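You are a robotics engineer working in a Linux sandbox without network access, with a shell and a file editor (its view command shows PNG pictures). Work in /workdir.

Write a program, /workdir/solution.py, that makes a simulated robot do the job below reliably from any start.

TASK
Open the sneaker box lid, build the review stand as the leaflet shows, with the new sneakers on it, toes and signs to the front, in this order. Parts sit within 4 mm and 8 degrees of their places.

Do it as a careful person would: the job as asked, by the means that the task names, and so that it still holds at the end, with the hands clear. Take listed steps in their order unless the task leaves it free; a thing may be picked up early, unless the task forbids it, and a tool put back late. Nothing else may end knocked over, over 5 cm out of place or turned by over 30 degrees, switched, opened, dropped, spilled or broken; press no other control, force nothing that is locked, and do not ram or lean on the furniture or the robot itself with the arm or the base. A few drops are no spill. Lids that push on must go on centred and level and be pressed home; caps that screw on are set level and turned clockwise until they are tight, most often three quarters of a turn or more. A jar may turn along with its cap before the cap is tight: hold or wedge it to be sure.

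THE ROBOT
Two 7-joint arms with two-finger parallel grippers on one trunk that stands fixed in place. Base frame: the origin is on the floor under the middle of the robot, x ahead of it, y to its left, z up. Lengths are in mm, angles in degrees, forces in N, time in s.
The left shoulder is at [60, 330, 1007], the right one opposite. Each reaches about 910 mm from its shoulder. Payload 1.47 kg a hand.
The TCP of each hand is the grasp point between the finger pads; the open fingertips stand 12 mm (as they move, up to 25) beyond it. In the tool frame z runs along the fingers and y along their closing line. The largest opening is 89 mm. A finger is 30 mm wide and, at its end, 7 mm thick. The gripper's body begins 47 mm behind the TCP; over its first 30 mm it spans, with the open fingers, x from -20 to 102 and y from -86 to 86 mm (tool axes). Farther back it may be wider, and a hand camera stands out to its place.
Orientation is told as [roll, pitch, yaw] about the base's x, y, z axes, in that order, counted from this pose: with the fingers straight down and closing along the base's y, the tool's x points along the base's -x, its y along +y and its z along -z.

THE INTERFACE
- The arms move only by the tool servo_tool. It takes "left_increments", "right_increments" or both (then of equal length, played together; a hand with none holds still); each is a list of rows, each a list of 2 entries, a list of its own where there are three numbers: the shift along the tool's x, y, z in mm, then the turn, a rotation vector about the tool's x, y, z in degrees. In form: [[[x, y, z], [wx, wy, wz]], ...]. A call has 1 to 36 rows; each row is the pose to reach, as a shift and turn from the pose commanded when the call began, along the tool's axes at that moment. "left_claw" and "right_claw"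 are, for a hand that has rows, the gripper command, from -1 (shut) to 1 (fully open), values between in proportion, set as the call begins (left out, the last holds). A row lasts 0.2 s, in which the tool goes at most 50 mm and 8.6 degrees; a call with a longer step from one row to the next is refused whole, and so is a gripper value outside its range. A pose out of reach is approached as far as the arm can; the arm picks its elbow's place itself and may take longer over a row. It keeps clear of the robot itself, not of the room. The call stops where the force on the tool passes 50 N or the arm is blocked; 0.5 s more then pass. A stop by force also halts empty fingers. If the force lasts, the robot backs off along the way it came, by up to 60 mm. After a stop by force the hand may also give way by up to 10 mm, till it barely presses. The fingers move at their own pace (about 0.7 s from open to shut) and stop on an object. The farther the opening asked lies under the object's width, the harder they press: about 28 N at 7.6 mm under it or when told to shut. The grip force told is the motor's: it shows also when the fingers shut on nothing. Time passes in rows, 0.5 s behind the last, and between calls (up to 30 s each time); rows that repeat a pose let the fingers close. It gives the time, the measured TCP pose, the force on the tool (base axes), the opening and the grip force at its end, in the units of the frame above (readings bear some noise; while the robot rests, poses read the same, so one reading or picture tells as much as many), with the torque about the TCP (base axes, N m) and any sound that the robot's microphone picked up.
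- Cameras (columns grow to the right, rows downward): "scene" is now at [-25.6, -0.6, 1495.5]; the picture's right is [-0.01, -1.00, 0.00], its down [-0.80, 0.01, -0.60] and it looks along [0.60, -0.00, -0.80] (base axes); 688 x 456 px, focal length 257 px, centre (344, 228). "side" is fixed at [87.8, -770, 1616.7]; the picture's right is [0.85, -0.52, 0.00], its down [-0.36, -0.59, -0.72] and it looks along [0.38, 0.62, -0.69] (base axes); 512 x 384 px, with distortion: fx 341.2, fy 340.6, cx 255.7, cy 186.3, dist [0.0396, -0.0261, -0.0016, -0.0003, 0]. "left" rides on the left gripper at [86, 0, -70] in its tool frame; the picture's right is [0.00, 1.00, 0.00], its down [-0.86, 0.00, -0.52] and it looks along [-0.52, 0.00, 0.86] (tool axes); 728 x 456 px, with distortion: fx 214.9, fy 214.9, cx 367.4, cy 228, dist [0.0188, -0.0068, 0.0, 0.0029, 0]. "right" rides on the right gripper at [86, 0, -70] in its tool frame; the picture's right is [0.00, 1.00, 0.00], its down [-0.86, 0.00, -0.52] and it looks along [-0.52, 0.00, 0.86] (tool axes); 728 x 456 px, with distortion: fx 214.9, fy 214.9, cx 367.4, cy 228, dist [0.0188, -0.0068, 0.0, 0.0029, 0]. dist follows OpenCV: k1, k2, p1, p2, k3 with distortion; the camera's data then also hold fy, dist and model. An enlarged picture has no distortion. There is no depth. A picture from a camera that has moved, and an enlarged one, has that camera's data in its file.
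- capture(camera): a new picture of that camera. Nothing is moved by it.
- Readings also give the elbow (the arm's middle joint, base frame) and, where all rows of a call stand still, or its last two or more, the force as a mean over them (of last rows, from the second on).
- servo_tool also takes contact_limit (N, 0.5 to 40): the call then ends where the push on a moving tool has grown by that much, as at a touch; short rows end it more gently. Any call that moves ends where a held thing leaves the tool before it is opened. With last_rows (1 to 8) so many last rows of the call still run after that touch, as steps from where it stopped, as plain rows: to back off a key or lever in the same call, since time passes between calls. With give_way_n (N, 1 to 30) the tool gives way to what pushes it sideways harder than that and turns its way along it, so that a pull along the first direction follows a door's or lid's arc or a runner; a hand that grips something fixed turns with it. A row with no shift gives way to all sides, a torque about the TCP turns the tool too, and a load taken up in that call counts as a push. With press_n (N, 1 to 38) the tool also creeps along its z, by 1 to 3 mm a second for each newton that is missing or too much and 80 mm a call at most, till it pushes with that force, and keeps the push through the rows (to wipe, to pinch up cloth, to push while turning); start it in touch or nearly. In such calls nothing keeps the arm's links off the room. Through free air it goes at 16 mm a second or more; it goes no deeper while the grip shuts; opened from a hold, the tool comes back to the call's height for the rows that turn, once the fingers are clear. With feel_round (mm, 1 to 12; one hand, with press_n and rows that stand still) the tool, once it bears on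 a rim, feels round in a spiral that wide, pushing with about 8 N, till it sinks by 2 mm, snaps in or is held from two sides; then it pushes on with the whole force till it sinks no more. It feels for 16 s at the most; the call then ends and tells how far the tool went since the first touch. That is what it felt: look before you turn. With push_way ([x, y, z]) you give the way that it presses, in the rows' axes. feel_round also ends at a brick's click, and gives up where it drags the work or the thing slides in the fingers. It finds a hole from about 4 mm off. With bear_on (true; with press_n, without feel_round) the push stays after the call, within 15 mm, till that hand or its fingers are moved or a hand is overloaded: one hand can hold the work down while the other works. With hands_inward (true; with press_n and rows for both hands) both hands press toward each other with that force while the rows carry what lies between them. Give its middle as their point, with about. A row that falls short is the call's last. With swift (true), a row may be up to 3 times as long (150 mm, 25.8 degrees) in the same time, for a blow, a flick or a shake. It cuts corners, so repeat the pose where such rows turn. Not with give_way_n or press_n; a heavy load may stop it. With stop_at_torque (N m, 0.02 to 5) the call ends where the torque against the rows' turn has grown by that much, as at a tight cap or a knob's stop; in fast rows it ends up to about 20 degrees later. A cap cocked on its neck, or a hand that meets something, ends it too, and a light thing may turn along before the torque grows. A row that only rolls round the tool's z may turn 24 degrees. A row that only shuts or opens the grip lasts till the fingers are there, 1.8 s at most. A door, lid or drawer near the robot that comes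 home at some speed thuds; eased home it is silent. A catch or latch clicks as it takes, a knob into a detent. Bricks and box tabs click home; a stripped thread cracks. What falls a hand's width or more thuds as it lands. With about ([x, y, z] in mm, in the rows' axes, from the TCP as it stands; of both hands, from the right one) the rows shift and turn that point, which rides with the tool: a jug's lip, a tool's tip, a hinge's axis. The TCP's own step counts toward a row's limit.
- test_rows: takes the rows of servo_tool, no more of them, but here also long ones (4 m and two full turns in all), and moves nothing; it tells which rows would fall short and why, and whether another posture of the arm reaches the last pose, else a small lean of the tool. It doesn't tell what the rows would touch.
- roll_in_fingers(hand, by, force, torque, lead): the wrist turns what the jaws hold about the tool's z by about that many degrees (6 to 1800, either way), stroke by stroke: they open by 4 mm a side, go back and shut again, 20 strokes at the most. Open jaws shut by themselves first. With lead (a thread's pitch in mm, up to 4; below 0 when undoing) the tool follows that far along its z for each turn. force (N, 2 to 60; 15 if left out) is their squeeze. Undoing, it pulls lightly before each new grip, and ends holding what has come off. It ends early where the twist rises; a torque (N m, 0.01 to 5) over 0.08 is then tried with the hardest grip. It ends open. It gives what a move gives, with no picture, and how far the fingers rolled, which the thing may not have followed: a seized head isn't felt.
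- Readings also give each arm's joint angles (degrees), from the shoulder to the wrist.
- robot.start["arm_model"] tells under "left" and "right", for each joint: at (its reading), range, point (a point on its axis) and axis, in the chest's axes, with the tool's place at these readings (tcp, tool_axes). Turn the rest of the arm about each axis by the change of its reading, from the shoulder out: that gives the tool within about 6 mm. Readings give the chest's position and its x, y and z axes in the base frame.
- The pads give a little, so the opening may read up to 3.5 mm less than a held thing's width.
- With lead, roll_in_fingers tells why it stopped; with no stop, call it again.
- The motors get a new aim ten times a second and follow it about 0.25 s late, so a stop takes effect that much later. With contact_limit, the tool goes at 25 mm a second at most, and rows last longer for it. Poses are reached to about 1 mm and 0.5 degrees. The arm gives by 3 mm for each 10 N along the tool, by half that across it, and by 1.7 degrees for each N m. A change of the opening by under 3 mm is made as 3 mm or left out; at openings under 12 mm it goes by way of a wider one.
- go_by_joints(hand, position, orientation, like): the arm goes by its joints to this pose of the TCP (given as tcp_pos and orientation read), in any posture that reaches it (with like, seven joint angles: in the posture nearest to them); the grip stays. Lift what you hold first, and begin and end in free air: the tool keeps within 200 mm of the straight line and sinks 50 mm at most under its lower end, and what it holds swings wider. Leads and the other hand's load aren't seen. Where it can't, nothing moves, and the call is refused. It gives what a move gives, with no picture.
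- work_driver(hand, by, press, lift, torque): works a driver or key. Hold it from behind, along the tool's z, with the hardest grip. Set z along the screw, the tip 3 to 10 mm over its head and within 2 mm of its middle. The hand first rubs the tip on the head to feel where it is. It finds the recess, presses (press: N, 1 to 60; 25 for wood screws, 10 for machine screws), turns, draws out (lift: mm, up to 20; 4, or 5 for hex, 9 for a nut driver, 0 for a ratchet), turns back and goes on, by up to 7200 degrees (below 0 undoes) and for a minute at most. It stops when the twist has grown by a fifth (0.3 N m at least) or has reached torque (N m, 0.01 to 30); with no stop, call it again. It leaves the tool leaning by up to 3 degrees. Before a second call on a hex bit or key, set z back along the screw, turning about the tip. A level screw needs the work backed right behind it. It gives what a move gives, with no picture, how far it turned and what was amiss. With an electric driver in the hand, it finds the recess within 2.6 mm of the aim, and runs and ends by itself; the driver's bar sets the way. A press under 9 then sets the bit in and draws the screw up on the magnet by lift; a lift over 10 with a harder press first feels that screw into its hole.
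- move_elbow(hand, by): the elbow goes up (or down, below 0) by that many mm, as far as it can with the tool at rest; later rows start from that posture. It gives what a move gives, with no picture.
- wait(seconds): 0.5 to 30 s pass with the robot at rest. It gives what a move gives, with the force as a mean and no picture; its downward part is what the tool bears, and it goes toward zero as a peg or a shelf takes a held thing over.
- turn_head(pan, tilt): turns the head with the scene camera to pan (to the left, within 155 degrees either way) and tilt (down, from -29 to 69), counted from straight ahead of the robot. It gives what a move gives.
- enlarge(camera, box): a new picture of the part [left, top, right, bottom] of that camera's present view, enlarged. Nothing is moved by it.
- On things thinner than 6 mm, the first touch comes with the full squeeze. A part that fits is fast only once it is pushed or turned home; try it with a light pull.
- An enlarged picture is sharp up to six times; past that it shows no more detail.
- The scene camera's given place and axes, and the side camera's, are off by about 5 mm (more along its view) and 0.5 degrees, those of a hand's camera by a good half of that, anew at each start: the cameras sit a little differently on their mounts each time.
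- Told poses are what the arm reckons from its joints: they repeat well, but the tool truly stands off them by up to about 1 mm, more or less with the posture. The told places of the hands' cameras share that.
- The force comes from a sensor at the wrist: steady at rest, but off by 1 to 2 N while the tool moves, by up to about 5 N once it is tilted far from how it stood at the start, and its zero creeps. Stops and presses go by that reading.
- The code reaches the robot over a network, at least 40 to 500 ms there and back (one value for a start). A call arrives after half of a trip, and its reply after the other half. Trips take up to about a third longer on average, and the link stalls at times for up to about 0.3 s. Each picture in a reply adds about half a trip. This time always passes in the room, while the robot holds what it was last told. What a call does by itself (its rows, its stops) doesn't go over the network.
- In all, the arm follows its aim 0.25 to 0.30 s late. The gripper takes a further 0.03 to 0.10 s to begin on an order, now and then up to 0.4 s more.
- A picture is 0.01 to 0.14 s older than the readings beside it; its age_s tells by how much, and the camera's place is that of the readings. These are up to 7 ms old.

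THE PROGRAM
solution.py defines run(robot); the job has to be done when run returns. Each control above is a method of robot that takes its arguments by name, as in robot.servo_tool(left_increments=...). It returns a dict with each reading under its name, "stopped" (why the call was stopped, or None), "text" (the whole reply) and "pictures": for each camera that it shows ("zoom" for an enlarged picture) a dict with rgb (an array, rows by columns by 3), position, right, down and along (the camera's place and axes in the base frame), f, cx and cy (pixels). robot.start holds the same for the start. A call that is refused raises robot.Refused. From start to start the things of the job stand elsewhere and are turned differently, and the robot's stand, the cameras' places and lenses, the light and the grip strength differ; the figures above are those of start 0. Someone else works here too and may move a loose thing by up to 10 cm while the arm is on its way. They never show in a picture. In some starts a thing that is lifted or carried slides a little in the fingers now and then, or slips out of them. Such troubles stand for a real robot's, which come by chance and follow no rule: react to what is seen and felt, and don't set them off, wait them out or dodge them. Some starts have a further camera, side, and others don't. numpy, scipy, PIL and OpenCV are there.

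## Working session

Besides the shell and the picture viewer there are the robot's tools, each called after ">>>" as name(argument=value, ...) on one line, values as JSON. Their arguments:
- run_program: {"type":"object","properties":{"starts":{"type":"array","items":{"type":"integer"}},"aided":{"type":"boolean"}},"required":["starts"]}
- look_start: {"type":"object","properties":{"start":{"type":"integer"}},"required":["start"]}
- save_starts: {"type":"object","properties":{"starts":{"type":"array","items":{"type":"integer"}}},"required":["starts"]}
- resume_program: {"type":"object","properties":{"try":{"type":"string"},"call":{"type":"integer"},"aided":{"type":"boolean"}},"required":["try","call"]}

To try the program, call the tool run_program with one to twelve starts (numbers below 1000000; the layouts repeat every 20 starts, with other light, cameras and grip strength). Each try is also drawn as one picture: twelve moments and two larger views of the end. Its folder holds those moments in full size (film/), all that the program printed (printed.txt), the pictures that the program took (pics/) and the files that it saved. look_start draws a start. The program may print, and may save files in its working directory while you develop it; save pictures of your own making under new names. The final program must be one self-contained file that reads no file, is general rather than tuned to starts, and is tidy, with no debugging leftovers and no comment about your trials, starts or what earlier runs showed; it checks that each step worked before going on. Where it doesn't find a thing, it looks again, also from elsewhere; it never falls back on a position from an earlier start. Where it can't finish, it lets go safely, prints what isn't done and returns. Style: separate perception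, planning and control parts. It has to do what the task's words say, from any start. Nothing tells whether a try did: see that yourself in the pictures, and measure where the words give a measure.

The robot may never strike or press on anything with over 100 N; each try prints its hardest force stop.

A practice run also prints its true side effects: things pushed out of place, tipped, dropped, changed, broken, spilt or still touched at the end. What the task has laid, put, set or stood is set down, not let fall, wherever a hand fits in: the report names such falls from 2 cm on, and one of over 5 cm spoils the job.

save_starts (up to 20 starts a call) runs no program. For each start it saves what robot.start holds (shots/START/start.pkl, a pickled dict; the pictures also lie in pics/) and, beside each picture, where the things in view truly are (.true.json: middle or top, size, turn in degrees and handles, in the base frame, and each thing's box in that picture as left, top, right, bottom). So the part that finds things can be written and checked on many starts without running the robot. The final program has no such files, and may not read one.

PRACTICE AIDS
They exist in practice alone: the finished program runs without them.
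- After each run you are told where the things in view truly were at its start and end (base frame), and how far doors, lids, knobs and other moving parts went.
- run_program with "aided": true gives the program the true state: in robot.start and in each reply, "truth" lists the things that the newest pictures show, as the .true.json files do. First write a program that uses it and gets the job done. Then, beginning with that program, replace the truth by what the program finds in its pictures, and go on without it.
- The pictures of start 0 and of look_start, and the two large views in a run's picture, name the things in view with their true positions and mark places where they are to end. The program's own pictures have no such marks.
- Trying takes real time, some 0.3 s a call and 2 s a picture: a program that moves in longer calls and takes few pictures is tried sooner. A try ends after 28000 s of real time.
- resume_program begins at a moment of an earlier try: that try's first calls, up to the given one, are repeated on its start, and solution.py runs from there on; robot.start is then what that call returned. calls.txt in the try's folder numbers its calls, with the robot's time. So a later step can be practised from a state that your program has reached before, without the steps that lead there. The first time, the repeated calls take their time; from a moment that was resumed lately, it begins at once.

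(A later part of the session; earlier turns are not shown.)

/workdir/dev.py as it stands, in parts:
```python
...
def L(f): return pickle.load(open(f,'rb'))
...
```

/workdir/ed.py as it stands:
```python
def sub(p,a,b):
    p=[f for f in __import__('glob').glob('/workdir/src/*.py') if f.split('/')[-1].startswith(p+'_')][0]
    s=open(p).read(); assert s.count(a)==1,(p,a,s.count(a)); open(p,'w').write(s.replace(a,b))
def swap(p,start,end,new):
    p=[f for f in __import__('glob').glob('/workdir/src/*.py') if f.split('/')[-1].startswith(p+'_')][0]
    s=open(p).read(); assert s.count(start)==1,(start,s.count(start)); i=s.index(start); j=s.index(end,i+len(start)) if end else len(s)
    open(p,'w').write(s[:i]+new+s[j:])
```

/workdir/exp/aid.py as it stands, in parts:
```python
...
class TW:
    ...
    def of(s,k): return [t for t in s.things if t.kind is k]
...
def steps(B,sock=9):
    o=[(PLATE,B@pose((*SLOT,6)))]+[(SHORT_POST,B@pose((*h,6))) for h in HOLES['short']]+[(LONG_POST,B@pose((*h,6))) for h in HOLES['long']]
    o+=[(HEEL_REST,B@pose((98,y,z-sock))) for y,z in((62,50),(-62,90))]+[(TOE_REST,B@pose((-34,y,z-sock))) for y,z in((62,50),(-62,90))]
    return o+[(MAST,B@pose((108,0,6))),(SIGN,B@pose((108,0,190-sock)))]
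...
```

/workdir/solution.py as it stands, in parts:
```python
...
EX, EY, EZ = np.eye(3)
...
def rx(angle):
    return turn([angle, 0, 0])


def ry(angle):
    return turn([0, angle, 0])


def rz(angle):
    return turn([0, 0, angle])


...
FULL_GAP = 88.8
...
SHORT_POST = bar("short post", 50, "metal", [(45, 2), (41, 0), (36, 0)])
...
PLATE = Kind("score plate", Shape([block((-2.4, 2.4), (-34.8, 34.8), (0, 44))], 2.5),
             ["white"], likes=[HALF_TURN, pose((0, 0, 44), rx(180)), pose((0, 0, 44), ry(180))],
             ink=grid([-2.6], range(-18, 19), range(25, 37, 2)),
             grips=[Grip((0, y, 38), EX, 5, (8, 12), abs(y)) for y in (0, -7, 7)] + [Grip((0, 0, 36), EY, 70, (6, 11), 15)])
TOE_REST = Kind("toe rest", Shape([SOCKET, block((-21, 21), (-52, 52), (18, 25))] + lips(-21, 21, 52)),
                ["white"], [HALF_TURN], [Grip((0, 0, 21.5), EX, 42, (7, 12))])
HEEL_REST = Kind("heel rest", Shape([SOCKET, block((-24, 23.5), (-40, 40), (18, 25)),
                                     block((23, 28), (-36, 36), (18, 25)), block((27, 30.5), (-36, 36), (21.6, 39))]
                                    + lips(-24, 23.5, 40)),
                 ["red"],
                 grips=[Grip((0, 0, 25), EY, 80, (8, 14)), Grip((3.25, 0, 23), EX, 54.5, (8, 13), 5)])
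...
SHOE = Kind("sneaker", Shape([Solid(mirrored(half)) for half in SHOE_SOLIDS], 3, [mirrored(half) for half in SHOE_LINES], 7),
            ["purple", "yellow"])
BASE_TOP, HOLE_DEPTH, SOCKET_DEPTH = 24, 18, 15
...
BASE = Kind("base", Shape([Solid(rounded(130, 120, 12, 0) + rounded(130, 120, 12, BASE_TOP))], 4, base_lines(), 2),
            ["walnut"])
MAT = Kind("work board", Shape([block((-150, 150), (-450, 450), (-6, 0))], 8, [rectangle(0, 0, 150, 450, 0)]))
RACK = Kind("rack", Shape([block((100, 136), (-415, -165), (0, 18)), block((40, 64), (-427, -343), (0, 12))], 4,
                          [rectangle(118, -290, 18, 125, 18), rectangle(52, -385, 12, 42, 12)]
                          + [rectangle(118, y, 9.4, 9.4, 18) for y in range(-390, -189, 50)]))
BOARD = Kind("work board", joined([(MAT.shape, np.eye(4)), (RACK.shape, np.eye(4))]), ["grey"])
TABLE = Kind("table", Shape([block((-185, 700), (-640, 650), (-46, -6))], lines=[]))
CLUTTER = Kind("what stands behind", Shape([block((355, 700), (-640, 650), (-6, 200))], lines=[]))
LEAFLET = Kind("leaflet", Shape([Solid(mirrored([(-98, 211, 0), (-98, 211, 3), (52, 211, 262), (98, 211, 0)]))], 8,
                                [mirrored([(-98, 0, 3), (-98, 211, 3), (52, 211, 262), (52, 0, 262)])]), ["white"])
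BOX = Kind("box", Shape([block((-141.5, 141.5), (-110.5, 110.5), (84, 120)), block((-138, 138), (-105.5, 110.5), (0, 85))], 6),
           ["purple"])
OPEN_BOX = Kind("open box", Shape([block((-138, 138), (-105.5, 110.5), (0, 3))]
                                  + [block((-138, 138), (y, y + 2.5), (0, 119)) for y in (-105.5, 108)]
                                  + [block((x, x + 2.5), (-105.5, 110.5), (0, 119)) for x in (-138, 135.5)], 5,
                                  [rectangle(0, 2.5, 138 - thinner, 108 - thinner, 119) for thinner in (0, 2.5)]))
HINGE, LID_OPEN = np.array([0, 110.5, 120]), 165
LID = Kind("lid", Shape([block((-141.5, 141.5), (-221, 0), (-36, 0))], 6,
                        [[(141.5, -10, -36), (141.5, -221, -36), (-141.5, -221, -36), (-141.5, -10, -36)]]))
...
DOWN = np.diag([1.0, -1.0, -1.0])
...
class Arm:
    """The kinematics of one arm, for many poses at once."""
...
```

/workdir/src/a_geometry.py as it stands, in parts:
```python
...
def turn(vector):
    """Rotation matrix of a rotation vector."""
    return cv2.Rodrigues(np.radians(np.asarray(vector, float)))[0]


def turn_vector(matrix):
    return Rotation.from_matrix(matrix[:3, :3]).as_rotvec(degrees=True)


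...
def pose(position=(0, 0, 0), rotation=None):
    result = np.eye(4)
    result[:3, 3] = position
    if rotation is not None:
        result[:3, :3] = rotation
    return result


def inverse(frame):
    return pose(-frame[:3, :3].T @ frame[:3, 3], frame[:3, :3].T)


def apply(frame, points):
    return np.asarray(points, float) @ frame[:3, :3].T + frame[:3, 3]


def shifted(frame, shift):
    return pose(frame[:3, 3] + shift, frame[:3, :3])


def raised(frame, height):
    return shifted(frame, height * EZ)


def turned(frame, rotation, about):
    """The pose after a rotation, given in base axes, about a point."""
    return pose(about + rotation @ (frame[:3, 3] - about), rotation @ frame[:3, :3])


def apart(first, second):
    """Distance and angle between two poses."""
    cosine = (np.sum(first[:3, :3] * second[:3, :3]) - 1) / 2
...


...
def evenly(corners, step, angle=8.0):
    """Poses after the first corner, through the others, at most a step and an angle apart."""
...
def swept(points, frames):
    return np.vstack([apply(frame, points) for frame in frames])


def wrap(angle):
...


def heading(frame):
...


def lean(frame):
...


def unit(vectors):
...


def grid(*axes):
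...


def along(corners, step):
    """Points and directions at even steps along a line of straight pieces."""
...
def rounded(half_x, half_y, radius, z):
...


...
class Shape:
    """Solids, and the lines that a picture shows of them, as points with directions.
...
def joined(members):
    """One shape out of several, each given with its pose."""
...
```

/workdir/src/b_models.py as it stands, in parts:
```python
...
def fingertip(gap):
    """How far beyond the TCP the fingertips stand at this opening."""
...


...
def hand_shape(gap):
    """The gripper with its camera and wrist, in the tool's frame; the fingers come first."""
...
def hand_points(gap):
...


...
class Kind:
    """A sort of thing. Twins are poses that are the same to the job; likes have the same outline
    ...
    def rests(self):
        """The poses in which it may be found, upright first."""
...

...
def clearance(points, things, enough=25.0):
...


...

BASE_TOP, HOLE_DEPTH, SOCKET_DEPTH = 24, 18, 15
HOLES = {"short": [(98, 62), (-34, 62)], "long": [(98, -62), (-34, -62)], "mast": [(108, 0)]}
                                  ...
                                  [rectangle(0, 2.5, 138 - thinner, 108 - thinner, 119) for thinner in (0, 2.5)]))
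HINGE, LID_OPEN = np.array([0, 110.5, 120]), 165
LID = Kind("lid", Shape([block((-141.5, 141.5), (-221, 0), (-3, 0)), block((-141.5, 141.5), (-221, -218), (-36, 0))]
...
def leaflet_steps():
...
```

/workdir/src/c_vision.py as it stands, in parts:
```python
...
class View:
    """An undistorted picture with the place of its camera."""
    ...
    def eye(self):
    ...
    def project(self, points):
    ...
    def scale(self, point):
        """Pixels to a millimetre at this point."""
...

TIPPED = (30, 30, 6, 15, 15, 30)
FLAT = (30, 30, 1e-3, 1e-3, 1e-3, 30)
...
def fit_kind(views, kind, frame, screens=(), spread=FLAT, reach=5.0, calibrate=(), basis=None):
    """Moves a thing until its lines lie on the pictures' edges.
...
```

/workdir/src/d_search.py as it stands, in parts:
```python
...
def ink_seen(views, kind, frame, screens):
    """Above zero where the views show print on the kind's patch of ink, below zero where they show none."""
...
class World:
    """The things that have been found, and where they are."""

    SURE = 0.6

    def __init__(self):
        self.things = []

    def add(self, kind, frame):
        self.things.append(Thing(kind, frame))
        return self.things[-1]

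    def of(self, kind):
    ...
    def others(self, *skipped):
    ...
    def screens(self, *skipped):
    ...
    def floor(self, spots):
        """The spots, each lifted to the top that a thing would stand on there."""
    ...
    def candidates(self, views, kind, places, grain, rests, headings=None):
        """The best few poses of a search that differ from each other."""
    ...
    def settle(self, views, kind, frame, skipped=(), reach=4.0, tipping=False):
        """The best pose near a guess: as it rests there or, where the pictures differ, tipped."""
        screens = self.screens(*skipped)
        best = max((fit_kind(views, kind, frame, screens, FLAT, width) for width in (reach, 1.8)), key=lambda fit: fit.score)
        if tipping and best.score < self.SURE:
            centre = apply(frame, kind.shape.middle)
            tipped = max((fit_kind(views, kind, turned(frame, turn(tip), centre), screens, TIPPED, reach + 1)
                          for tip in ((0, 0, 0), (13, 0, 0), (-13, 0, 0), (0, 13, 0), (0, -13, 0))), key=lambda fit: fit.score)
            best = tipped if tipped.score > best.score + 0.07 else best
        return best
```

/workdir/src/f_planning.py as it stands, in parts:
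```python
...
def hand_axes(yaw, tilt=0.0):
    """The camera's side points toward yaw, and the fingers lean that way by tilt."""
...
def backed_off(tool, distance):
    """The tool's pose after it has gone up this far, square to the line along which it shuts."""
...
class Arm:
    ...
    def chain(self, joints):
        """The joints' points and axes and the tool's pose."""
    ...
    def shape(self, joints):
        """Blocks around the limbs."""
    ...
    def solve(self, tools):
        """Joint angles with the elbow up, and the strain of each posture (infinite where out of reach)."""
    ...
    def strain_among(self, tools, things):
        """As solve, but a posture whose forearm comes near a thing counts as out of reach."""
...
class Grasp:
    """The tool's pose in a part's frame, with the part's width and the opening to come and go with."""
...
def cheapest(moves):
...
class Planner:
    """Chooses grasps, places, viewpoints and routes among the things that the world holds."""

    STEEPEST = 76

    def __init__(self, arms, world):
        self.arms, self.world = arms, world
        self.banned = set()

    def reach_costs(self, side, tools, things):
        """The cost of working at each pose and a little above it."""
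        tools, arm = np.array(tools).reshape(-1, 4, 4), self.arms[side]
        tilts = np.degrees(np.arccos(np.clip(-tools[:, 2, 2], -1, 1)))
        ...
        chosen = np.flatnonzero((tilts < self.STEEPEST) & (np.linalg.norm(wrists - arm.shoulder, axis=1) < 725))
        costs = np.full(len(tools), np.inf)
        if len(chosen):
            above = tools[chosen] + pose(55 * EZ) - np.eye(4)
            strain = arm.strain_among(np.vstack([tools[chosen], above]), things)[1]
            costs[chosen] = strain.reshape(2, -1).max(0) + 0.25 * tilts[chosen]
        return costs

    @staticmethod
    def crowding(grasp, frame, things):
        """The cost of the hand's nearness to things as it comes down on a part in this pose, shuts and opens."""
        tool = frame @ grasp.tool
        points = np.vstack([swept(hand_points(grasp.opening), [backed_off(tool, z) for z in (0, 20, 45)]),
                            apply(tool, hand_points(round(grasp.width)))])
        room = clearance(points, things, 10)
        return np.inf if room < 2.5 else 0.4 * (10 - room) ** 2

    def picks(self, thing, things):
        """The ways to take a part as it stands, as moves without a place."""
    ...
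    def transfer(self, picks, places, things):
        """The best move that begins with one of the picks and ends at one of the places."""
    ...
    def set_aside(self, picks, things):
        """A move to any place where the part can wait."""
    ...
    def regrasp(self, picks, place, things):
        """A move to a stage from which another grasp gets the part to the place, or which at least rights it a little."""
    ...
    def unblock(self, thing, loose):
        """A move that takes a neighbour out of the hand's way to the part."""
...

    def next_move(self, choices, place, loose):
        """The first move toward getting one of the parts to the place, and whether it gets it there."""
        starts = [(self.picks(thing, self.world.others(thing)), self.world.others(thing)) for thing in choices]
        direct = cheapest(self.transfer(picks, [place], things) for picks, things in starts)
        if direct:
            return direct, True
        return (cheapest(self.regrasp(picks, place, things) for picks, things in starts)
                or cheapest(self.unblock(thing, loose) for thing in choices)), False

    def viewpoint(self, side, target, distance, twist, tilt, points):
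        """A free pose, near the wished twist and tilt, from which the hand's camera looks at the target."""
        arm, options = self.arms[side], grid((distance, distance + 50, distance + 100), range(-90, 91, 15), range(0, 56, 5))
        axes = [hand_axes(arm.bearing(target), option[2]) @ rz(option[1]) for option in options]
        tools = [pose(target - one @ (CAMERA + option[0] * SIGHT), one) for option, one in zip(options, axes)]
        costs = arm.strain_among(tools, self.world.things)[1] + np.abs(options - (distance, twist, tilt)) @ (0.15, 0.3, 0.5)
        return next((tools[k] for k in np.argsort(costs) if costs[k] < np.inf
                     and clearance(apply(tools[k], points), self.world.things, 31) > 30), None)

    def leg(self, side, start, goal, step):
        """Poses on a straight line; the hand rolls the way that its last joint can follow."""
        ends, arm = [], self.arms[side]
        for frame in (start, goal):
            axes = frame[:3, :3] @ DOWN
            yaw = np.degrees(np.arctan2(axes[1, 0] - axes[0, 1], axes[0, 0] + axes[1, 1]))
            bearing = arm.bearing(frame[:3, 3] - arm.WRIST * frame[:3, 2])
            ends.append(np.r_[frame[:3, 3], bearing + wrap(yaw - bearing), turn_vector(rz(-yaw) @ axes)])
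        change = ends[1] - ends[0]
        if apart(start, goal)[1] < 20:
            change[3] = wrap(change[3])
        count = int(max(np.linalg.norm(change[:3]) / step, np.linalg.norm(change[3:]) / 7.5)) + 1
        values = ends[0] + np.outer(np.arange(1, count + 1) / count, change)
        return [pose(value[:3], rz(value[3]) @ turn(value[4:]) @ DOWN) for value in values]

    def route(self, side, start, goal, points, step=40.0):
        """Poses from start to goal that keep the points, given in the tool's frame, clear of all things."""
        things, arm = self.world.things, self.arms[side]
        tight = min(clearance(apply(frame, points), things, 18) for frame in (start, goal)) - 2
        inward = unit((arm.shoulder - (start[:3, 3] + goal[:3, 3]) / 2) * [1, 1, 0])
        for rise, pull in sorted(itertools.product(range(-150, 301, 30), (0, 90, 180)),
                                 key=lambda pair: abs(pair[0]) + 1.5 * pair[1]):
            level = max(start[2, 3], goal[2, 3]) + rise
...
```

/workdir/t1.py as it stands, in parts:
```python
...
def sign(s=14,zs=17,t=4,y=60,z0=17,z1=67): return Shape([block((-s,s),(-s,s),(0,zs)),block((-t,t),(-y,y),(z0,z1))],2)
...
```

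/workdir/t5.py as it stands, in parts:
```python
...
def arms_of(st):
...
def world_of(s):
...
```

View /workdir/pics/m1.png

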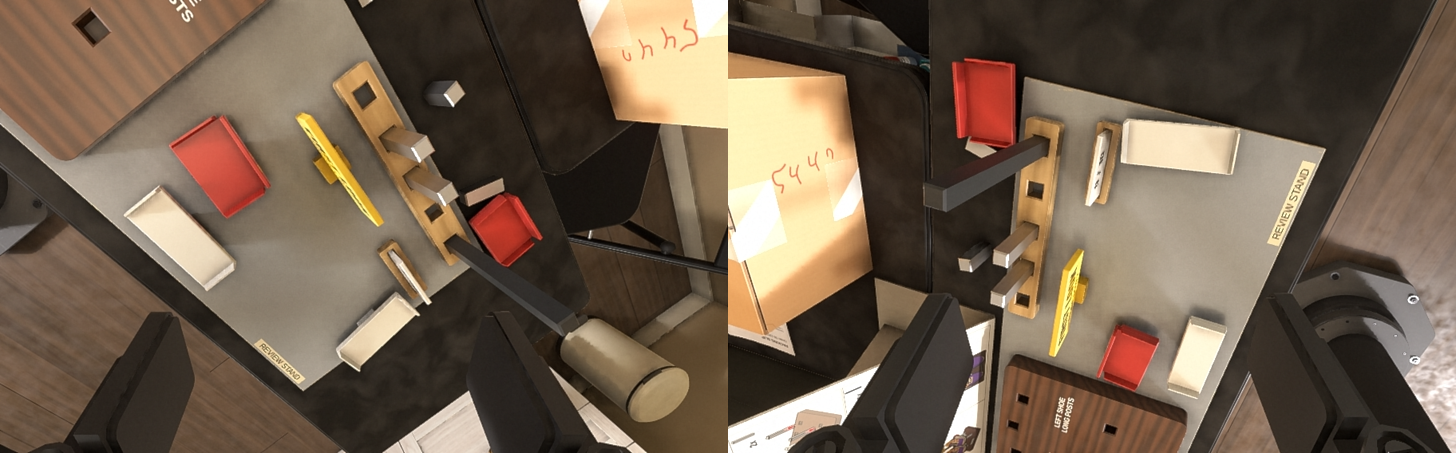

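```bash
cd /workdir; python3 - <<'E'
import sys; sys.path.insert(0,'/workdir')
from ed import *
sub('f','''        self.banned = set()
''','''        self.banned, self.margin = set(), self.MARGINS[0]
''')
sub('f','    STEEPEST = 76\n','    STEEPEST, MARGINS = 76, (2.5, 0.5, -2.0)\n')
sub('f','''    @staticmethod
    def crowding(grasp, frame''','''    def crowding(self, grasp, frame''')
sub('f','np.inf if room < 2.5 else','np.inf if room < self.margin else')
swap('f','    def next_move','    def viewpoint','''    def next_move(self, choices, place, loose):
        """The first move toward getting one of the parts to the place, and whether it gets it there."""
        for self.margin in self.MARGINS:
            starts = [(self.picks(thing, self.world.others(thing)), self.world.others(thing)) for thing in choices]
            direct = cheapest(self.transfer(picks, [place], things) for picks, things in starts)
            move = (direct or cheapest(self.regrasp(picks, place, things) for picks, things in starts)
                    or cheapest(self.unblock(thing, loose) for thing in choices))
            if move:
                return move, move is direct
        return None, False

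    def lid_stroke(self, box):
        """The side, and the poses in which one finger hooks under the lid's rim and leads it over the hinge."""
        def tool(angle, out, up, along_hinge, slant):
            axes = rx(55 - 0.8 * max(0, angle - 40)) @ DOWN @ ry(slant)
            tip = HINGE + along_hinge * EX + rx(-angle) @ [0, -out, up]
            return box.frame @ pose(tip - axes @ [-14 * np.sign(slant), LID_GAP / 2, fingertip(LID_GAP)], axes)

        stations = [(0, 250, -46), (0, 213.5, -46), (0, 215, 9)] + [(angle, 208, -46) for angle in range(15, 161, 5)]
        options = []
        for side, along_hinge, slant in itertools.product(SIDES, (-40, -70, -100), (0, 12, 24)):
            path = [tool(*station, along_hinge, slant) for station in stations]
            strain = self.arms[side].strain_among(path + [raised(path[0], 80)], self.world.others(box))[1].max()
            room = clearance(swept(hand_points(LID_GAP), path[:3]), self.world.others(box), 10)
            options.append((strain + 0.6 * slant - 0.1 * along_hinge + 5 * (10 - room), side, path))
        return min(options, key=lambda option: option[0])[1:]

    def base_way(self, base):
        """Poses through which the base comes to face the front within easy reach; none if it stands so."""
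        board, things = self.world.of(MAT)[0].frame, [thing for thing in self.world.others(base, *base.riders) if thing.kind not in (TABLE, MAT)]
        farthest, askew = max(565, board[0, 3] - 45), wrap(heading(base.frame) - heading(board))
        if abs(askew) < 10 and base.frame[0, 3] < farthest + 12:
            return []
        outline, options = along(rounded(130, 120, 12, 12), 15)[0], []
        turns = [angle for angle in (-askew, 360 * np.sign(askew) - askew) if abs(angle) < 200]
        for spot, angle in itertools.product(grid(board[0, 3] + np.arange(-50, 41, 10), base.frame[1, 3] + np.arange(-70, 71, 10)), turns):
            there = pose((*spot, base.frame[2, 3]), base.frame[:3, :3])
            spins = [turned(there, rz(part), there[:3, 3]) for part in np.linspace(0, angle, int(abs(angle) / 10) + 2)]
            corners = [base.frame] + spins + [shifted(spins[-1], min(farthest - spot[0], 0) * EX)]
            room = clearance(swept(outline, corners), things, 16)
            length = np.linalg.norm(spot - base.frame[:2, 3]) + max(spot[0] - farthest, 0)
            options.append((0.1 * length + 0.02 * abs(angle) + 0.2 * (16 - room) ** 2, corners))
        return evenly(min(options, key=lambda option: option[0])[1], 4, 2)

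    def base_stroke(self, base, handle, way):
        """The pick of the handle, a part in the base, that leads the base farthest, and how many poses it gets through."""
        things, seat, options = self.world.others(handle, base), inverse(base.frame) @ handle.frame, []
        stations = list(range(0, len(way) - 1, 5)) + [len(way) - 1]
        for pick in self.picks(handle, self.world.others(handle)):
            if pick.grasp.width < 10 and pick.grasp.dislike == 0:
                tools = [way[k] @ seat @ pick.grasp.tool for k in stations]
                joints, strain = self.arms[pick.side].strain_among(tools, things)
                fine = ((strain < 30) & (np.abs(np.diff(joints[:, 6], prepend=joints[0, 6])) < 60)
                        & [clearance(apply(tool, hand_points(pick.grasp.opening)), things) > 8 for tool in tools])
                count = np.cumprod(fine).sum()
                if count > 1:
                    options.append((0.3 * (pick.cost + strain[:count].max()) - stations[count - 1], pick, stations[count - 1] + 1))
        return min(options, key=lambda option: option[0], default=(0, None, 0))[1:]

''')
sub('b','HINGE, LID_OPEN = np.array([0, 110.5, 120]), 165','HINGE, LID_OPEN, LID_GAP = np.array([0, 110.5, 120]), 165, 75')
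sub('b','BASE_TOP, HOLE_DEPTH, SOCKET_DEPTH = 24, 18, 15','BOARD_TOP, BASE_TOP, HOLE_DEPTH, SOCKET_DEPTH = 716, 24, 18, 15')
sub('d','    SURE = 0.6\n','    SURE, LEAST = 0.6, 0.42\n')
sub('d','''        best = max((fit_kind(views, kind, frame, screens, FLAT, width) for width in (reach, 1.8)), key=lambda fit: fit.score)
''','''        best = best_fit(fit_kind(views, kind, frame, screens, FLAT, width) for width in (reach, 1.8))
''')
swap('d','            tipped = max(',None,'''            tipped = best_fit(fit_kind(views, kind, turned(frame, turn(tip), centre), screens, TIPPED, reach + 1)
                              for tip in ((0, 0, 0), (13, 0, 0), (-13, 0, 0), (0, 13, 0), (0, -13, 0)))
            best = tipped if tipped.score > best.score + 0.07 else best
        return best

    def is_free(self, kind, frame):
        """Whether no known part lies where this one would."""
        core = kind.shape.middle + 0.6 * (kind.skin - kind.shape.middle)
        return clearance(apply(frame, core), [thing for thing in self.things if thing.kind.grips], 1) > 0

    def facing(self, views, kind, frame):
        """Of the poses with the same outline, the one whose print lies where the views show it."""
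        if kind.ink is None:
            return frame
        return max((frame @ like for like in kind.likes), key=lambda option: ink_seen(views, kind, option, self.screens()))

    def fits(self, views, kind, places, rests, headings=None):
        """The fits of a search, the best first."""
        grain = float(np.clip(kind.shape.radius / 28, 3, 7))
        found = self.candidates(views, kind, places, grain, rests, headings)[:16 if kind in PARTS else 4]
        fits = [self.settle(views, kind, frame, reach=grain + 1, tipping=k < 4 and kind in (HEEL_REST, TOE_REST))
                for k, (_, frame) in enumerate(found)]
        return sorted(fits, key=lambda fit: -fit.score)

    def find(self, views, kind, count, places, rests, least=LEAST):
        """Adds things that the views show on the places until there are as many as the count."""
        for fit in self.fits(views, kind, places, rests) if len(self.of(kind)) < count else []:
            if len(self.of(kind)) < count and fit.score > least and self.is_free(kind, fit.frame):
                self.add(kind, self.facing(views, kind, fit.frame))

    def track(self, views, thing, span=0):
        """Measures a thing anew, and looks for it within the span if it isn't plainly there; tells whether it was seen."""
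        known, kind = self.things, thing.kind
        self.things = self.others(thing)
        best = self.settle(views, kind, thing.frame, tipping=bool(kind.grips))
        if span and best.score < self.SURE:
            spots = thing.frame[:2, 3] + grid(*[np.arange(-span, span + 1, max(3, kind.shape.radius / 35))] * 2)
            places = self.floor(spots) if kind.grips else np.c_[spots, np.full(len(spots), thing.frame[2, 3])]
            headings = None if kind.grips else heading(thing.frame) + np.arange(-40, 41, 4)
            rivals = self.fits(views, kind, places, kind.rests if kind.grips else [np.eye(4)], headings)
            best = best_fit([best] + [fit for fit in rivals if fit.score > best.score + 0.1
                                      and (not kind.grips or self.is_free(kind, fit.frame))])
        self.things = known
        if best.score > self.LEAST:
            thing.move(best.frame)
        return best.score > self.LEAST
''')
sub('c','''TIPPED = (30''','''def best_fit(fits):
    return max(fits, key=lambda fit: fit.score)


TIPPED = (30''')
E
cat > src/e_eyes.py <<'E'


class Eyes:
    """Takes enlarged pictures, and knows the cameras' mounts and what the robot hides from them."""

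    def __init__(self, link, hands):
        self.link, self.hands, self.mounts = link, hands, {}
        self.plain = {name: View(link.robot.start["pictures"][name], name, {}) for name in ("scene", *hands)}
        self.riding = {side: inverse(hand.frame) @ self.plain[side].told for side, hand in hands.items()}

    def face(self, target):
        offset = target - self.plain["scene"].eye
        pan, tilt = np.degrees([np.arctan2(offset[1], offset[0]), np.arctan2(-offset[2], np.hypot(*offset[:2]))])
        self.link.call("turn_head", pan=float(pan), tilt=float(min(tilt, 68)))
        self.plain["scene"] = View(self.link.call("capture", camera="scene")["pictures"]["scene"], "scene", {})

    def look(self, camera, target, half):
        """A view of what lies within half a span of the target."""
        plain = self.plain[camera]
        if camera in self.hands:
            plain.told = self.hands[camera].frame @ self.riding[camera]
        reach = plain.size / 2 * np.clip(2 * half * plain.scale(target) / plain.size[1], 1 / 6, 1)
        centre = np.clip(plain.project(target), reach, plain.size - reach)
        reply = self.link.call("enlarge", camera=camera, box=np.r_[centre - reach, centre + reach].round().astype(int).tolist())
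        view = View(reply["pictures"]["zoom"], camera, self.mounts)
        for side, hand in self.hands.items():
            gripper = hand_shape(round(hand.gap))
            view.own += ([(Shape(gripper.solids[:5], lines=[]), hand.frame)] if side == camera else
                         [(gripper, hand.frame), (hand.arm.shape(hand.reading("joint angles")), np.eye(4))])
            if hand.load:
                view.own.append((hand.load.kind.shape, hand.frame @ hand.hold))
        return view
E
cat > src/g_control.py <<'E'


# ======================================================================================
# Control: the hands
# ======================================================================================

TOOL_AT_ZERO = np.diag([-1.0, 1.0, -1.0])


class Trouble(Exception):
    """A step did not go as it should."""


class Link:
    """The robot, with its newest readings."""

    def __init__(self, robot):
        self.robot, self.readings = robot, dict(robot.start)

    def call(self, name, **arguments):
        try:
            reply = getattr(self.robot, name)(**arguments)
        except self.robot.Refused as refusal:
            raise Trouble(f"the robot refused: {refusal}") from refusal
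        self.readings.update({key: value for key, value in reply.items() if key != "pictures"})
        return reply


class Hand:
    """One arm with its gripper. The load is the part that it holds, the hold that part's pose in the tool's frame."""

    def __init__(self, link, side):
        self.link, self.side = link, side
        chest = pose(link.readings["chest position"], np.transpose(link.readings["chest axes"]))
        self.arm = Arm(link.readings["arm_model"][side], chest)
        self.home = pose((400, np.copysign(400, self.arm.shoulder[1]), 1120), hand_axes(0))
        self.load = self.hold = self.grasp = None

    def reading(self, name):
        return np.array(self.link.readings[f"{self.side}_{name}"], float)

    @property
    def frame(self):
        axes = Rotation.from_euler("xyz", self.reading("orientation"), degrees=True).as_matrix()
        return pose(self.reading("tcp_pos"), axes @ TOOL_AT_ZERO)

    @property
    def gap(self):
        return float(np.clip(self.reading("finger_gap"), 0, FULL_GAP))

    def points(self, gap=None):
        """Points on the hand, as it is and at another opening, and on its load."""
        gaps = {round(self.gap), round(self.gap if gap is None else gap)}
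        return np.vstack([hand_points(one) for one in gaps] + ([apply(self.hold, self.load.kind.skin)] if self.load else []))

    def grips(self, width):
        return max(width - 4.5, 1.2) < self.gap < width + 4

    def rows(self, path):
        back, rows, last = inverse(self.frame), [], np.zeros(3)
        for frame in path:
            twist = turn_vector(back @ frame)
            last = min(twist, twist - 360 * unit(twist), key=lambda option: np.linalg.norm(option - last))
            rows.append([(back @ frame)[:3, 3].tolist(), last.tolist()])
        return {f"{self.side}_increments": rows}

    def play(self, path, gap=None, **options):
        """Runs through the poses; tells why the arm stopped, if it did."""
        if gap is not None:
            options[f"{self.side}_claw"] = float(np.clip(2 * gap / FULL_GAP - 1, -1, 1))
        while path:
            path = evenly([self.frame, path[0]], 49, 8.4) + path[1:]
            stopped = self.link.call("servo_tool", **self.rows(path[:36]), **options)["stopped"]
            if self.load and not self.grips(self.grasp.width):
                raise Trouble(f"the {self.load.kind.name} slipped out")
            if stopped:
                return stopped
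            path = path[36:]
        return None

    def slide(self, goal, step=30.0, **options):
        return self.play(evenly([self.frame, goal], step) + [goal], **options)

    def travel(self, path, gap=None):
        """Runs through free air and settles on the last pose."""
        stopped = self.play(path + path[-1:], gap)
        if not stopped and np.any(np.array(apart(self.frame, path[-1])) > (0.8, 0.5)):
            stopped = self.slide(path[-1])
        if stopped or np.any(np.array(apart(self.frame, path[-1])) > (4, 3)):
            raise Trouble(f"the {self.side} hand did not arrive: {stopped or 'out of reach'}")

    def can_follow(self, path):
        sparse = path[:-1][::len(path) // 35 + 1] + path[-1:]
        return not self.link.call("test_rows", **self.rows(sparse)).get(f"{self.side} hand would fall short")

    def unwind(self):
        """Goes home by the joints, into the plain posture there."""
        joints = self.arm.solve([self.home])[0][0]
        if np.abs(joints - self.reading("joint angles")).max() > 20:
            orientation = Rotation.from_matrix(self.home[:3, :3] @ TOOL_AT_ZERO).as_euler("xyz", degrees=True)
            self.link.call("go_by_joints", hand=self.side, position=self.home[:3, 3].tolist(),
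                           orientation=orientation.tolist(), like=joints.tolist())

    def set_gap(self, gap):
        self.play([self.frame], gap)

    def pinch(self, tool, width):
        """Comes down with open fingers and shuts them on a part."""
        self.travel(evenly([self.frame, backed_off(tool, 40)], 20))
        self.slide(tool, 5, contact_limit=5)
        if apart(self.frame, tool)[0] > 2.5:
            raise Trouble("the fingers met something on their way down")
        self.set_gap(0)
        if not self.grips(width):
            raise Trouble(f"the fingers shut to {self.gap:.0f} mm instead of {width:.0f}")

    def let_down(self, goal, depth):
        """Lowers the load until it stands, in a seat of this depth; tells whether it got there."""
        self.travel(evenly([self.frame, raised(goal, depth + 5)], 8))
        free, felt = self.reading("wrist_force"), False
        for _ in range(5):
            self.slide(raised(goal, -3), 2, contact_limit=6)
            height = self.frame[2, 3] - goal[2, 3]
            if height < 2.5:
                return True
            if height < depth - 3:
                goal = shifted(pose((*self.frame[:2, 3], goal[2, 3]), goal[:3, :3]), 0.2 * (self.reading("wrist_force") - free) * [1, 1, 0])
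            elif felt or not depth:
                return False
            else:
                felt = True
                self.play([self.frame] * 12, press_n=8, push_way=(-self.frame[2, :3]).tolist(), feel_round=5)
                goal = pose((*self.frame[:2, 3], goal[2, 3]), goal[:3, :3])
                if self.frame[2, 3] - goal[2, 3] < 2.5:
                    return True
        return height < depth / 2

    def let_go(self):
        """Opens the fingers; gives back the part, in the pose that it had in them."""
        thing, self.load = self.load, None
        thing.frame = self.frame @ self.hold
        self.set_gap(self.grasp.opening)
        return thing


class Body:
    """Both arms: one works while the other waits at its side."""

    def __init__(self, hands, planner):
        self.hands, self.planner, self.working = hands, planner, None

    def park(self, hand):
        path = self.planner.route(hand.side, hand.frame, hand.home, hand.points())
        if path and hand.can_follow(path):
            hand.travel(path)
        else:
            hand.slide(raised(hand.frame, max(1080 - hand.frame[2, 3], 0)))
        hand.unwind()
        self.working = None

    def go(self, side, goal, gap=None, onward=()):
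        """Takes a hand to a pose, in a posture from which it can go on through the onward poses."""
        hand = self.hands[side]
        if self.working not in (None, hand):
            self.park(self.working)
        for _ in range(2):
            path = self.planner.route(side, hand.frame, goal, hand.points(gap))
            if path and hand.can_follow(path + list(onward)):
                self.working = hand
                hand.travel(path, gap)
                return hand
            self.park(hand)
        raise Trouble(f"the {side} hand finds no way")
E
cat > src/h_job.py <<'E'


# ======================================================================================
# The job: looking about
# ======================================================================================

class Scout:
    """Moves the cameras about to find things and to measure them."""

    ANGLES = ((-60, 15), (60, 15), (0, 40), (-90, 35), (90, 35), (0, 10))
    WORKSPACE = np.array([620.0, 0, 750])
    ZONES = ((50, -310, 0), (50, 30, 0), (50, 370, 0))

    def __init__(self, eyes, world, planner, body):
        self.eyes, self.world, self.planner, self.body = eyes, world, planner, body

    def nearer_side(self, target):
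        laden = [side for side, hand in self.body.hands.items() if hand.load]
        return laden[0] if laden else "left" if target[1] > 120 else "right"

    def view_from(self, side, target, distance, angles, half):
        hand = self.body.hands[side]
        gap = None if hand.load else FULL_GAP
        tool = self.planner.viewpoint(side, target, distance, *angles, hand.points(gap))
        if tool is not None:
            self.body.go(side, tool, gap)
        return self.eyes.look(side, target, half)

    def rounds(self, target, half, side=None):
        """Yields views of a place, the head's and two of a hand's, and each time one from another angle."""
        side, views = side or self.nearer_side(target), []
        for angles in self.ANGLES:
            views = views[-1:] + [self.view_from(side, target, max(1.5 * half, 300), angles, half)]
            if len(views) == 2:
                yield views + [self.eyes.look("scene", target, half)]

    def find_fixture(self, kind, views, spots, height, headings, least):
        """The pose of a large thing: from the views at hand, or else from the hands' cameras as well."""
        places = np.c_[spots, np.full(len(spots), height)]
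        for views in itertools.chain([views], self.rounds(self.WORKSPACE, 420)):
            fits = self.world.fits(views, kind, places, [np.eye(4)], headings)
            if fits and fits[0].score > least:
                return fits[0].frame
        raise Trouble(f"the {kind.name} is not to be seen")

    def calibrate(self, side):
        """Measures the base and the mount of a hand's camera together."""
        base, mounts = self.world.of(BASE)[0], self.eyes.mounts
        for _ in range(3):
            mounts.pop(side, None)
            views = [self.view_from(side, apply(base.frame, BASE_TOP * EZ), 320, angles, 200) for angles in ((75, 5), (0, 15), (-75, 5))]
            self.world.track(views[-1:], base, 120)
            fit = fit_kind(views, BASE, base.frame, self.world.screens(base), FLAT, 6, [side])
            if fit.score > self.world.SURE:
                base.move(fit.frame)
                return views
        raise Trouble("the base can't be measured")

    def survey(self):
        world, mounts = self.world, self.eyes.mounts
        self.eyes.face(self.WORKSPACE)
        wide, spots = self.eyes.look("scene", self.WORKSPACE, 420), grid(range(330, 1001, 8), range(-450, 601, 8))
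        for kind, height, headings in ((BOX, BOARD_TOP, range(-40, 41, 5)), (BASE, BOARD_TOP, None), (LEAFLET, BOARD_TOP - 6, range(-30, 31, 3))):
            world.add(kind, self.find_fixture(kind, [wide], spots, height, headings, 0.35))
        base = world.of(BASE)[0]
        rough = base.frame
        views = self.calibrate("right")
        if apart(rough, base.frame)[0] < 30:
            mounts["scene"] = inverse(wide.told) @ base.frame @ inverse(rough) @ wide.frame
        spots = base.frame[:2, 3] + grid(range(-150, 151, 5), range(-330, 331, 5))
        board = self.find_fixture(BOARD, [wide], spots, BOARD_TOP, np.arange(-15, 15.1, 1), 0.2)
        ground = [world.add(kind, board) for kind in (MAT, RACK, TABLE, CLUTTER)]
        for k, round_views in enumerate(self.rounds(apply(board, self.ZONES[0]), 260, "right")):
            if k == 0:
                board = fit_kind(views + round_views[:2], BOARD, board, world.screens(*ground), reach=10).frame
                for thing in ground:
                    thing.frame = board
                both = Kind("base and board", joined([(BASE.shape, base.frame), (BOARD.shape, board)]))
                fit_kind([wide, round_views[-1]], both, np.eye(4), world.screens(base, *ground), [1e-3] * 6, 4, ["scene"])
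                for kind in (BOX, LEAFLET):
                    world.track([wide], world.of(kind)[0], 30)
            places = world.floor(apply(board, grid(range(-180, 290, 3), range(-620, -40, 3), [0]))[:, :2])
            for kind, count in PARTS.items():
                world.find(round_views, kind, count, places, kind.rests[:None if k else 2 if kind is SHORT_POST else 1])
            if k == 2 or all(len(world.of(kind)) == count for kind, count in PARTS.items()):
                break
        for kind, count in PARTS.items():
            self.search_table(kind, count)
        self.calibrate("left")

    def search(self, kind, count, centre, span, rests, tries):
        """Looks around a place, again and again, until the world holds as many of the kind as the count."""
        places = self.world.floor(centre[:2] + grid(*[np.arange(-span, span + 1, 3)] * 2))
        for views in itertools.islice(self.rounds(places.mean(0), span + 0.5 * kind.shape.radius), tries):
            self.world.find(views, kind, count, places, rests)
            if len(self.world.of(kind)) == count:
                break

    def search_table(self, kind, count):
        for zone in self.ZONES:
            if len(self.world.of(kind)) < count:
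                self.search(kind, count, apply(self.world.of(MAT)[0].frame, zone), 270, kind.rests, 3)
        if len(self.world.of(kind)) < count:
            raise Trouble(f"a {kind.name} is not to be seen")

    def recover(self, thing):
        """Finds a part that is no longer where it was, and enters it into the world again."""
        self.world.things = self.world.others(thing)
        count = len(self.world.of(thing.kind)) + 1
        self.search(thing.kind, count, thing.middle, 130, thing.kind.rests, 2)
        self.search_table(thing.kind, count)
        thing.frame = self.world.things.pop().frame
        self.world.things.append(thing)

    def relocate(self, thing):
        """Measures a large thing from above, and looks for it nearby if it has been moved."""
        if not any(self.world.track(views, thing, 130) for views in self.rounds(thing.middle, 250)):
            raise Trouble(f"the {thing.kind.name} is not to be seen")

    def glance(self, side, target, half):
        """Views of a place by a hand, from where it stands, and by the head."""
        return [self.eyes.look(camera, target, half) for camera in (side, "scene")]


# ======================================================================================
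# The job: its steps
# ======================================================================================

class Job:
    TRIES = 12

    def __init__(self, robot):
        link = Link(robot)
        self.hands = {side: Hand(link, side) for side in SIDES}
        self.world = World()
        self.planner = Planner({side: hand.arm for side, hand in self.hands.items()}, self.world)
        self.body = Body(self.hands, self.planner)
        self.eyes = Eyes(link, self.hands)
        self.scout = Scout(self.eyes, self.world, self.planner, self.body)
        self.steps, self.placed, self.meant, self.lost = leaflet_steps(), {}, {}, []

    @property
    def base(self):
        return self.world.of(BASE)[0]

    def run(self):
        for hand in self.hands.values():
            hand.unwind()
        self.scout.survey()
        self.persist("open the lid", self.open_lid)
        for step in self.steps:
            self.persist(f"place the {step.name}", functools.partial(self.mount, step))
            if step.kind is PLATE:
                self.persist("turn the base to the front", self.face_front)

    def persist(self, name, action):
        """Repeats an action until it tells that its work is done."""
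        self.planner.banned.clear()
        for _ in range(self.TRIES):
            try:
                self.free_hands()
                while self.lost:
                    self.scout.recover(self.lost[-1])
                    self.lost.pop()
                if action():
                    print("done:", name)
                    return
            except Trouble as trouble:
                print(f"trying to {name}: {trouble}")
        raise Trouble(f"could not {name}")

    def free_hands(self):
        """Notes a load that has slipped out, and sets down one that is still held."""
        for hand in self.hands.values():
            if hand.load and not hand.grips(hand.grasp.width):
                self.lost.append(hand.let_go())
            elif hand.load:
                held = Move(0, hand.load, hand.side, Grasp(inverse(hand.hold), hand.grasp.width), None)
                move = self.planner.set_aside([held], self.world.things)
                if move is None:
                    raise Trouble(f"there is no room for the {hand.load.kind.name}")
                self.stage(hand, move.place)

    def open_lid(self):
        if not self.world.of(LID):
            box = self.world.of(BOX)[0]
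            self.scout.relocate(box)
            side, path = self.planner.lid_stroke(box)
            hand, planned = self.body.go(side, path[0], LID_GAP, path[1:]), box.frame
            if not self.world.track(self.scout.glance(side, box.middle, 190), box) or apart(planned, box.frame)[0] > 6:
                return False
            path = [box.frame @ inverse(planned) @ frame for frame in path]
            stopped = hand.play(evenly([hand.frame] + path[:3], 5) + evenly(path[2:], 20))
            hand.slide(raised(hand.frame, 150) if not stopped else hand.frame @ pose(-60 * EZ))
            box.kind, box.riders = OPEN_BOX, [self.world.add(LID, box.frame @ pose(HINGE, rx(-LID_OPEN)))]
        box = self.world.of(OPEN_BOX)[0]
        for views in itertools.islice(self.scout.rounds(box.middle, 220), 3):
            self.world.track(views, box, 40)
            self.world.find(views, SHOE, 2, self.world.floor(apply(box.frame, grid(range(-30, 31, 3), range(-90, 91, 3), [0]))[:, :2]), SHOE.rests[:1])
            if len(self.world.of(SHOE)) == 2:
                shoes = self.world.of(SHOE)
                shoes.sort(key=lambda shoe: -apply(inverse(shoes[0].frame), shoe.middle)[1])
                self.meant = dict(zip([step for step in self.steps if step.kind is SHOE], shoes))
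                return True
        if not self.world.of(SHOE):
            self.world.things = self.world.others(*box.riders)
            box.kind, box.riders = BOX, []
        return False

    def face_front(self):
        base, plate = self.base, self.placed[self.steps[0]]
        way = self.planner.base_way(base)
        if not way:
            return True
        pick, count = self.planner.base_stroke(base, plate, way)
        if pick is None:
            raise Trouble("no hand can lead the base")
        grip = inverse(base.frame) @ raised(plate.frame @ pick.grasp.tool, 2)
        hand = self.body.go(pick.side, self.hover(pick), pick.grasp.opening)
        planned = base.frame
        if self.world.track([self.eyes.look(pick.side, plate.middle, 130)], base) and apart(planned, base.frame)[0] < 6:
            self.grab(hand, pick)
            hand.play([frame @ grip for frame in way[:count]])
            hand.set_gap(pick.grasp.opening)
            base.move(hand.frame @ inverse(grip))
            hand.slide(raised(hand.frame, 70))
        self.scout.relocate(base)
        return False

    def seat_of(self, step):
        """A step's place: on the base, or on top of its post as that truly stands."""
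        seat = self.base.frame @ step.seat
        if step.under:
            post = self.placed[step.under]
            seat[:2, 3] = apply(post.frame, post.kind.shape.high[2] * EZ)[:2]
        return seat

    def mount(self, step):
        """Makes one move toward a step; tells whether its part now sits in its place."""
        loose = [thing for thing in self.world.things if thing.kind in PARTS and thing not in self.placed.values()]
        choices = [self.meant[step]] if step in self.meant else [thing for thing in loose if thing.kind is step.kind]
        move, direct = self.planner.next_move(choices, self.seat_of(step), loose)
        if move is None:
            self.planner.banned.clear()
            self.lost += choices
            raise Trouble("no grasp fits")
        try:
            hand = self.take(move)
            if hand and direct:
                self.insert(hand, step, inverse(self.seat_of(step)) @ move.place)
                return self.check(hand, step, move.thing)
            if hand:
                self.stage(hand, move.place)
            return False
        except Trouble:
            self.planner.banned.add((move.side, move.grasp))
            raise

    @staticmethod
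    def hover(move):
        """The tool's pose above a part, with the fingertips higher than it."""
        tool = move.thing.frame @ move.grasp.tool
        return backed_off(tool, max(60, move.thing.corners[:, 2].max() - tool[2, 3] + 50))

    def grab(self, hand, move):
        try:
            hand.pinch(move.thing.frame @ move.grasp.tool, move.grasp.width)
        except Trouble:
            hand.set_gap(move.grasp.opening)
            hand.slide(self.hover(move), 10)
            raise

    def take(self, move):
        """Picks a part up after a last look; gives the hand, or nothing if the part wasn't where it was planned for."""
        thing, planned = move.thing, move.thing.frame
        hand = self.body.go(move.side, self.hover(move), move.grasp.opening, [planned @ move.grasp.tool])
        if not self.world.track([self.eyes.look(move.side, thing.middle, thing.kind.shape.radius + 35)], thing):
            self.lost.append(thing)
            return None
        if np.any(np.array(apart(planned, thing.frame)) > (6, 8)):
            return None
        self.grab(hand, move)
        hand.load, hand.hold, hand.grasp = thing, inverse(move.grasp.tool), move.grasp
        self.world.things.remove(thing)
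        hand.travel(evenly([hand.frame, raised(hand.frame, 24)], 4) + evenly([raised(hand.frame, 24), raised(hand.frame, 45)], 10))
        return hand

    def measure_hold(self, hand, views):
        """Corrects the hold by the pictures: a part can slide and swing between the pads, but hardly across them."""
        kind = hand.load.kind
        for view in views:
            view.own = [screen for screen in view.own if screen[0] is not kind.shape]
        spread = (4, 3, 4, 3, 4, 4) if kind is SHOE else (3, 0.3, 3, 0.3, 4, 0.3)
        fit = best_fit(fit_kind(views, kind, hand.frame @ hand.hold, self.world.screens(), spread, reach, basis=hand.frame)
                       for reach in (2, 6))
        if fit.score > 0.35:
            hand.hold = inverse(hand.frame) @ fit.frame

    def insert(self, hand, step, twin):
        def goal():
            return self.seat_of(step) @ twin @ inverse(hand.hold)

        for _ in range(4):
            aim = goal()
            self.body.go(hand.side, raised(aim, step.depth + 24), onward=[aim])
            views = self.scout.glance(hand.side, self.seat_of(step)[:3, 3] + 30 * EZ, 150)
            if not self.world.track(views[:1], self.base):
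                self.scout.relocate(self.base)
                continue
            self.measure_hold(hand, views)
            if np.any(np.array(apart(aim, goal())) > (8, 8)):
                continue
            if step.kind is SHOE:
                short = shifted(goal(), -6 * self.base.frame[:3, 0])
                hand.travel(evenly([hand.frame, raised(short, step.depth + 10)], 8))
                hand.slide(raised(short, 5), 4, contact_limit=4)
            if hand.let_down(goal(), 0 if step.kind is SHOE else step.depth):
                self.release(hand)
                return
            hand.slide(raised(aim, step.depth + 24), 8)
        raise Trouble("it does not go in")

    def stage(self, hand, place):
        goal = place @ inverse(hand.hold)
        depth = HOLE_DEPTH if clearance(place[None, :3, 3] + 9 * EZ, self.world.of(RACK)) < 0 else 0
        self.body.go(hand.side, raised(goal, depth + 24), onward=[goal])
        self.measure_hold(hand, self.scout.glance(hand.side, place[:3, 3] + 30 * EZ, 120))
        if not hand.let_down(place @ inverse(hand.hold), depth):
            hand.slide(raised(goal, depth + 24), 8)
            raise Trouble("it does not come to stand")
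        self.release(hand)

    def release(self, hand):
        thing = hand.let_go()
        self.world.things.append(thing)
        hand.slide(self.hover(Move(0, thing, hand.side, Grasp(inverse(hand.hold), 0), None)), 10)

    def check(self, hand, step, thing):
        """Whether the part is seen to sit in its place; if so it counts as part of the stand."""
        seat, shoe = self.seat_of(step), step.kind is SHOE
        views = self.scout.glance(hand.side, thing.middle, max(thing.kind.shape.radius + 35, 110))
        self.world.track(views[:1], self.base)
        seat = self.seat_of(step)
        spread = (8, 8, 2, 2, 2, 5) if shoe else (1.5, 1.5, 3, 2, 2, 2) if step.under else (0.3, 0.3, 3, 1.5, 1.5, 1.5)
        fit = fit_kind(views, thing.kind, seat, self.world.screens(thing), spread, 4, basis=seat)
        distance, angle = apart(fit.frame, seat)
        if fit.score < 0.35:
            self.lost.append(thing)
            return False
        thing.frame = fit.frame
        if distance > 2.5 or angle > 4:
            return False
        self.placed[step] = thing
        self.base.riders.append(thing)
        return True

    def finish(self):
        """Leaves both hands empty and out of the way."""
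        self.free_hands()
        if self.body.working:
            self.body.park(self.body.working)


def run(robot):
    job = Job(robot)
    try:
        job.run()
    except Trouble as trouble:
        print("given up:", trouble)
    job.finish()
    print("not done:", [step.name for step in job.steps if step not in job.placed])
E
cat > t21.py <<'E'
from t5 import *
for s in range(20):
    A=arms_of(L(f'shots/{s}/start.pkl')); W,X,Y=world_of(s); P=Planner(A,W); b=W.of(BASE)[0]; box=W.of(OPEN_BOX)[0]; lid=W.of(LID)[0]
    W.things=[t for t in W.things if t.kind not in (SHOE,LID)]; box.kind=BOX
    side,path=P.lid_stroke(box); o=f'{s} {X,Y} lid {side} x{path[0][0,3]-X:.0f} slant {np.degrees(np.arcsin(path[0][0,2])):.0f} strain {A[side].solve(path)[1].max():.0f}'
    box.kind=OPEN_BOX; W.things.append(lid); pl=W.of(PLATE)[0]; pl.frame=b.frame@leaflet_steps()[0].seat; b.riders=[pl]
    for _ in range(4):
        t0=time.time(); way=P.base_way(b)
        if not way: break
        pick,n=P.base_stroke(b,pl,way)
        if pick is None: o+=' NONE'; break
        room=clearance(swept(along(rounded(130,120,12,12),15)[0],way),[t for t in W.others(b,pl) if t.kind not in(TABLE,MAT)])
        b.move(way[n-1]); o+=f' | {pick.side} {180-lean(pl.frame@pick.grasp.tool):.0f} {n}/{len(way)} room {room:.0f} -> {b.frame[:2,3].round()} {heading(b.frame):.0f} {time.time()-t0:.0f}s'
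    print(o)
E
python3 t21.py
```

```text
0 (545.0, 221.0) lid left x-40 slant 0 strain 0
1 (645.0, 371.0) lid left x-94 slant 24 strain 0 | right 0 12/12 room 25 -> [600.  90.] 0 1s
2 (495.0, 221.0) lid left x-40 slant 0 strain 0
3 (645.0, 271.0) lid left x-100 slant 0 strain 1 | right 0 12/12 room 25 -> [600. -10.] 0 1s
4 (495.0, 321.0) lid left x-40 slant 0 strain 0
5 (595.0, 171.0) lid left x-100 slant 0 strain 0 NONE
6 (545.0, 371.0) lid left x-60 slant 12 strain 1
7 (645.0, 221.0) lid left x-100 slant 0 strain 0 | right 0 12/12 room 25 -> [600. -60.] 0 1s
8 (545.0, 271.0) lid left x-40 slant 0 strain 0
9 (545.0, 271.0) lid left x-40 slant 0 strain 0
10 (645.0, 321.0) lid left x-34 slant 24 strain 0 | left 15 101/101 room 11 -> [595.  44.] 0 1s
11 (495.0, 371.0) lid left x-70 slant 0 strain 3
12 (645.0, 221.0) lid left x-100 slant 0 strain 0 | right 0 12/12 room 23 -> [600. -60.] 0 1s
13 (645.0, 321.0) lid left x-34 slant 24 strain 0 | right 0 12/12 room 25 -> [600.  40.] 0 1s
14 (645.0, 171.0) lid left x-90 slant 12 strain 0 | right 0 12/12 room 25 -> [ 600. -110.] 0 1s
15 (582.0, 273.0) lid left x-40 slant 0 strain 1
16 (495.0, 271.0) lid left x-40 slant 0 strain 0 | right 0 99/99 room 12 -> [475. -11.] 0 1s
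17 (545.0, 221.0) lid left x-40 slant 0 strain 0
18 (575.0, 325.0) lid left x-100 slant 0 strain 0
19 (645.0, 321.0) lid left x-34 slant 24 strain 0 | right 0 12/12 room 19 -> [600.  40.] 0 1s
```

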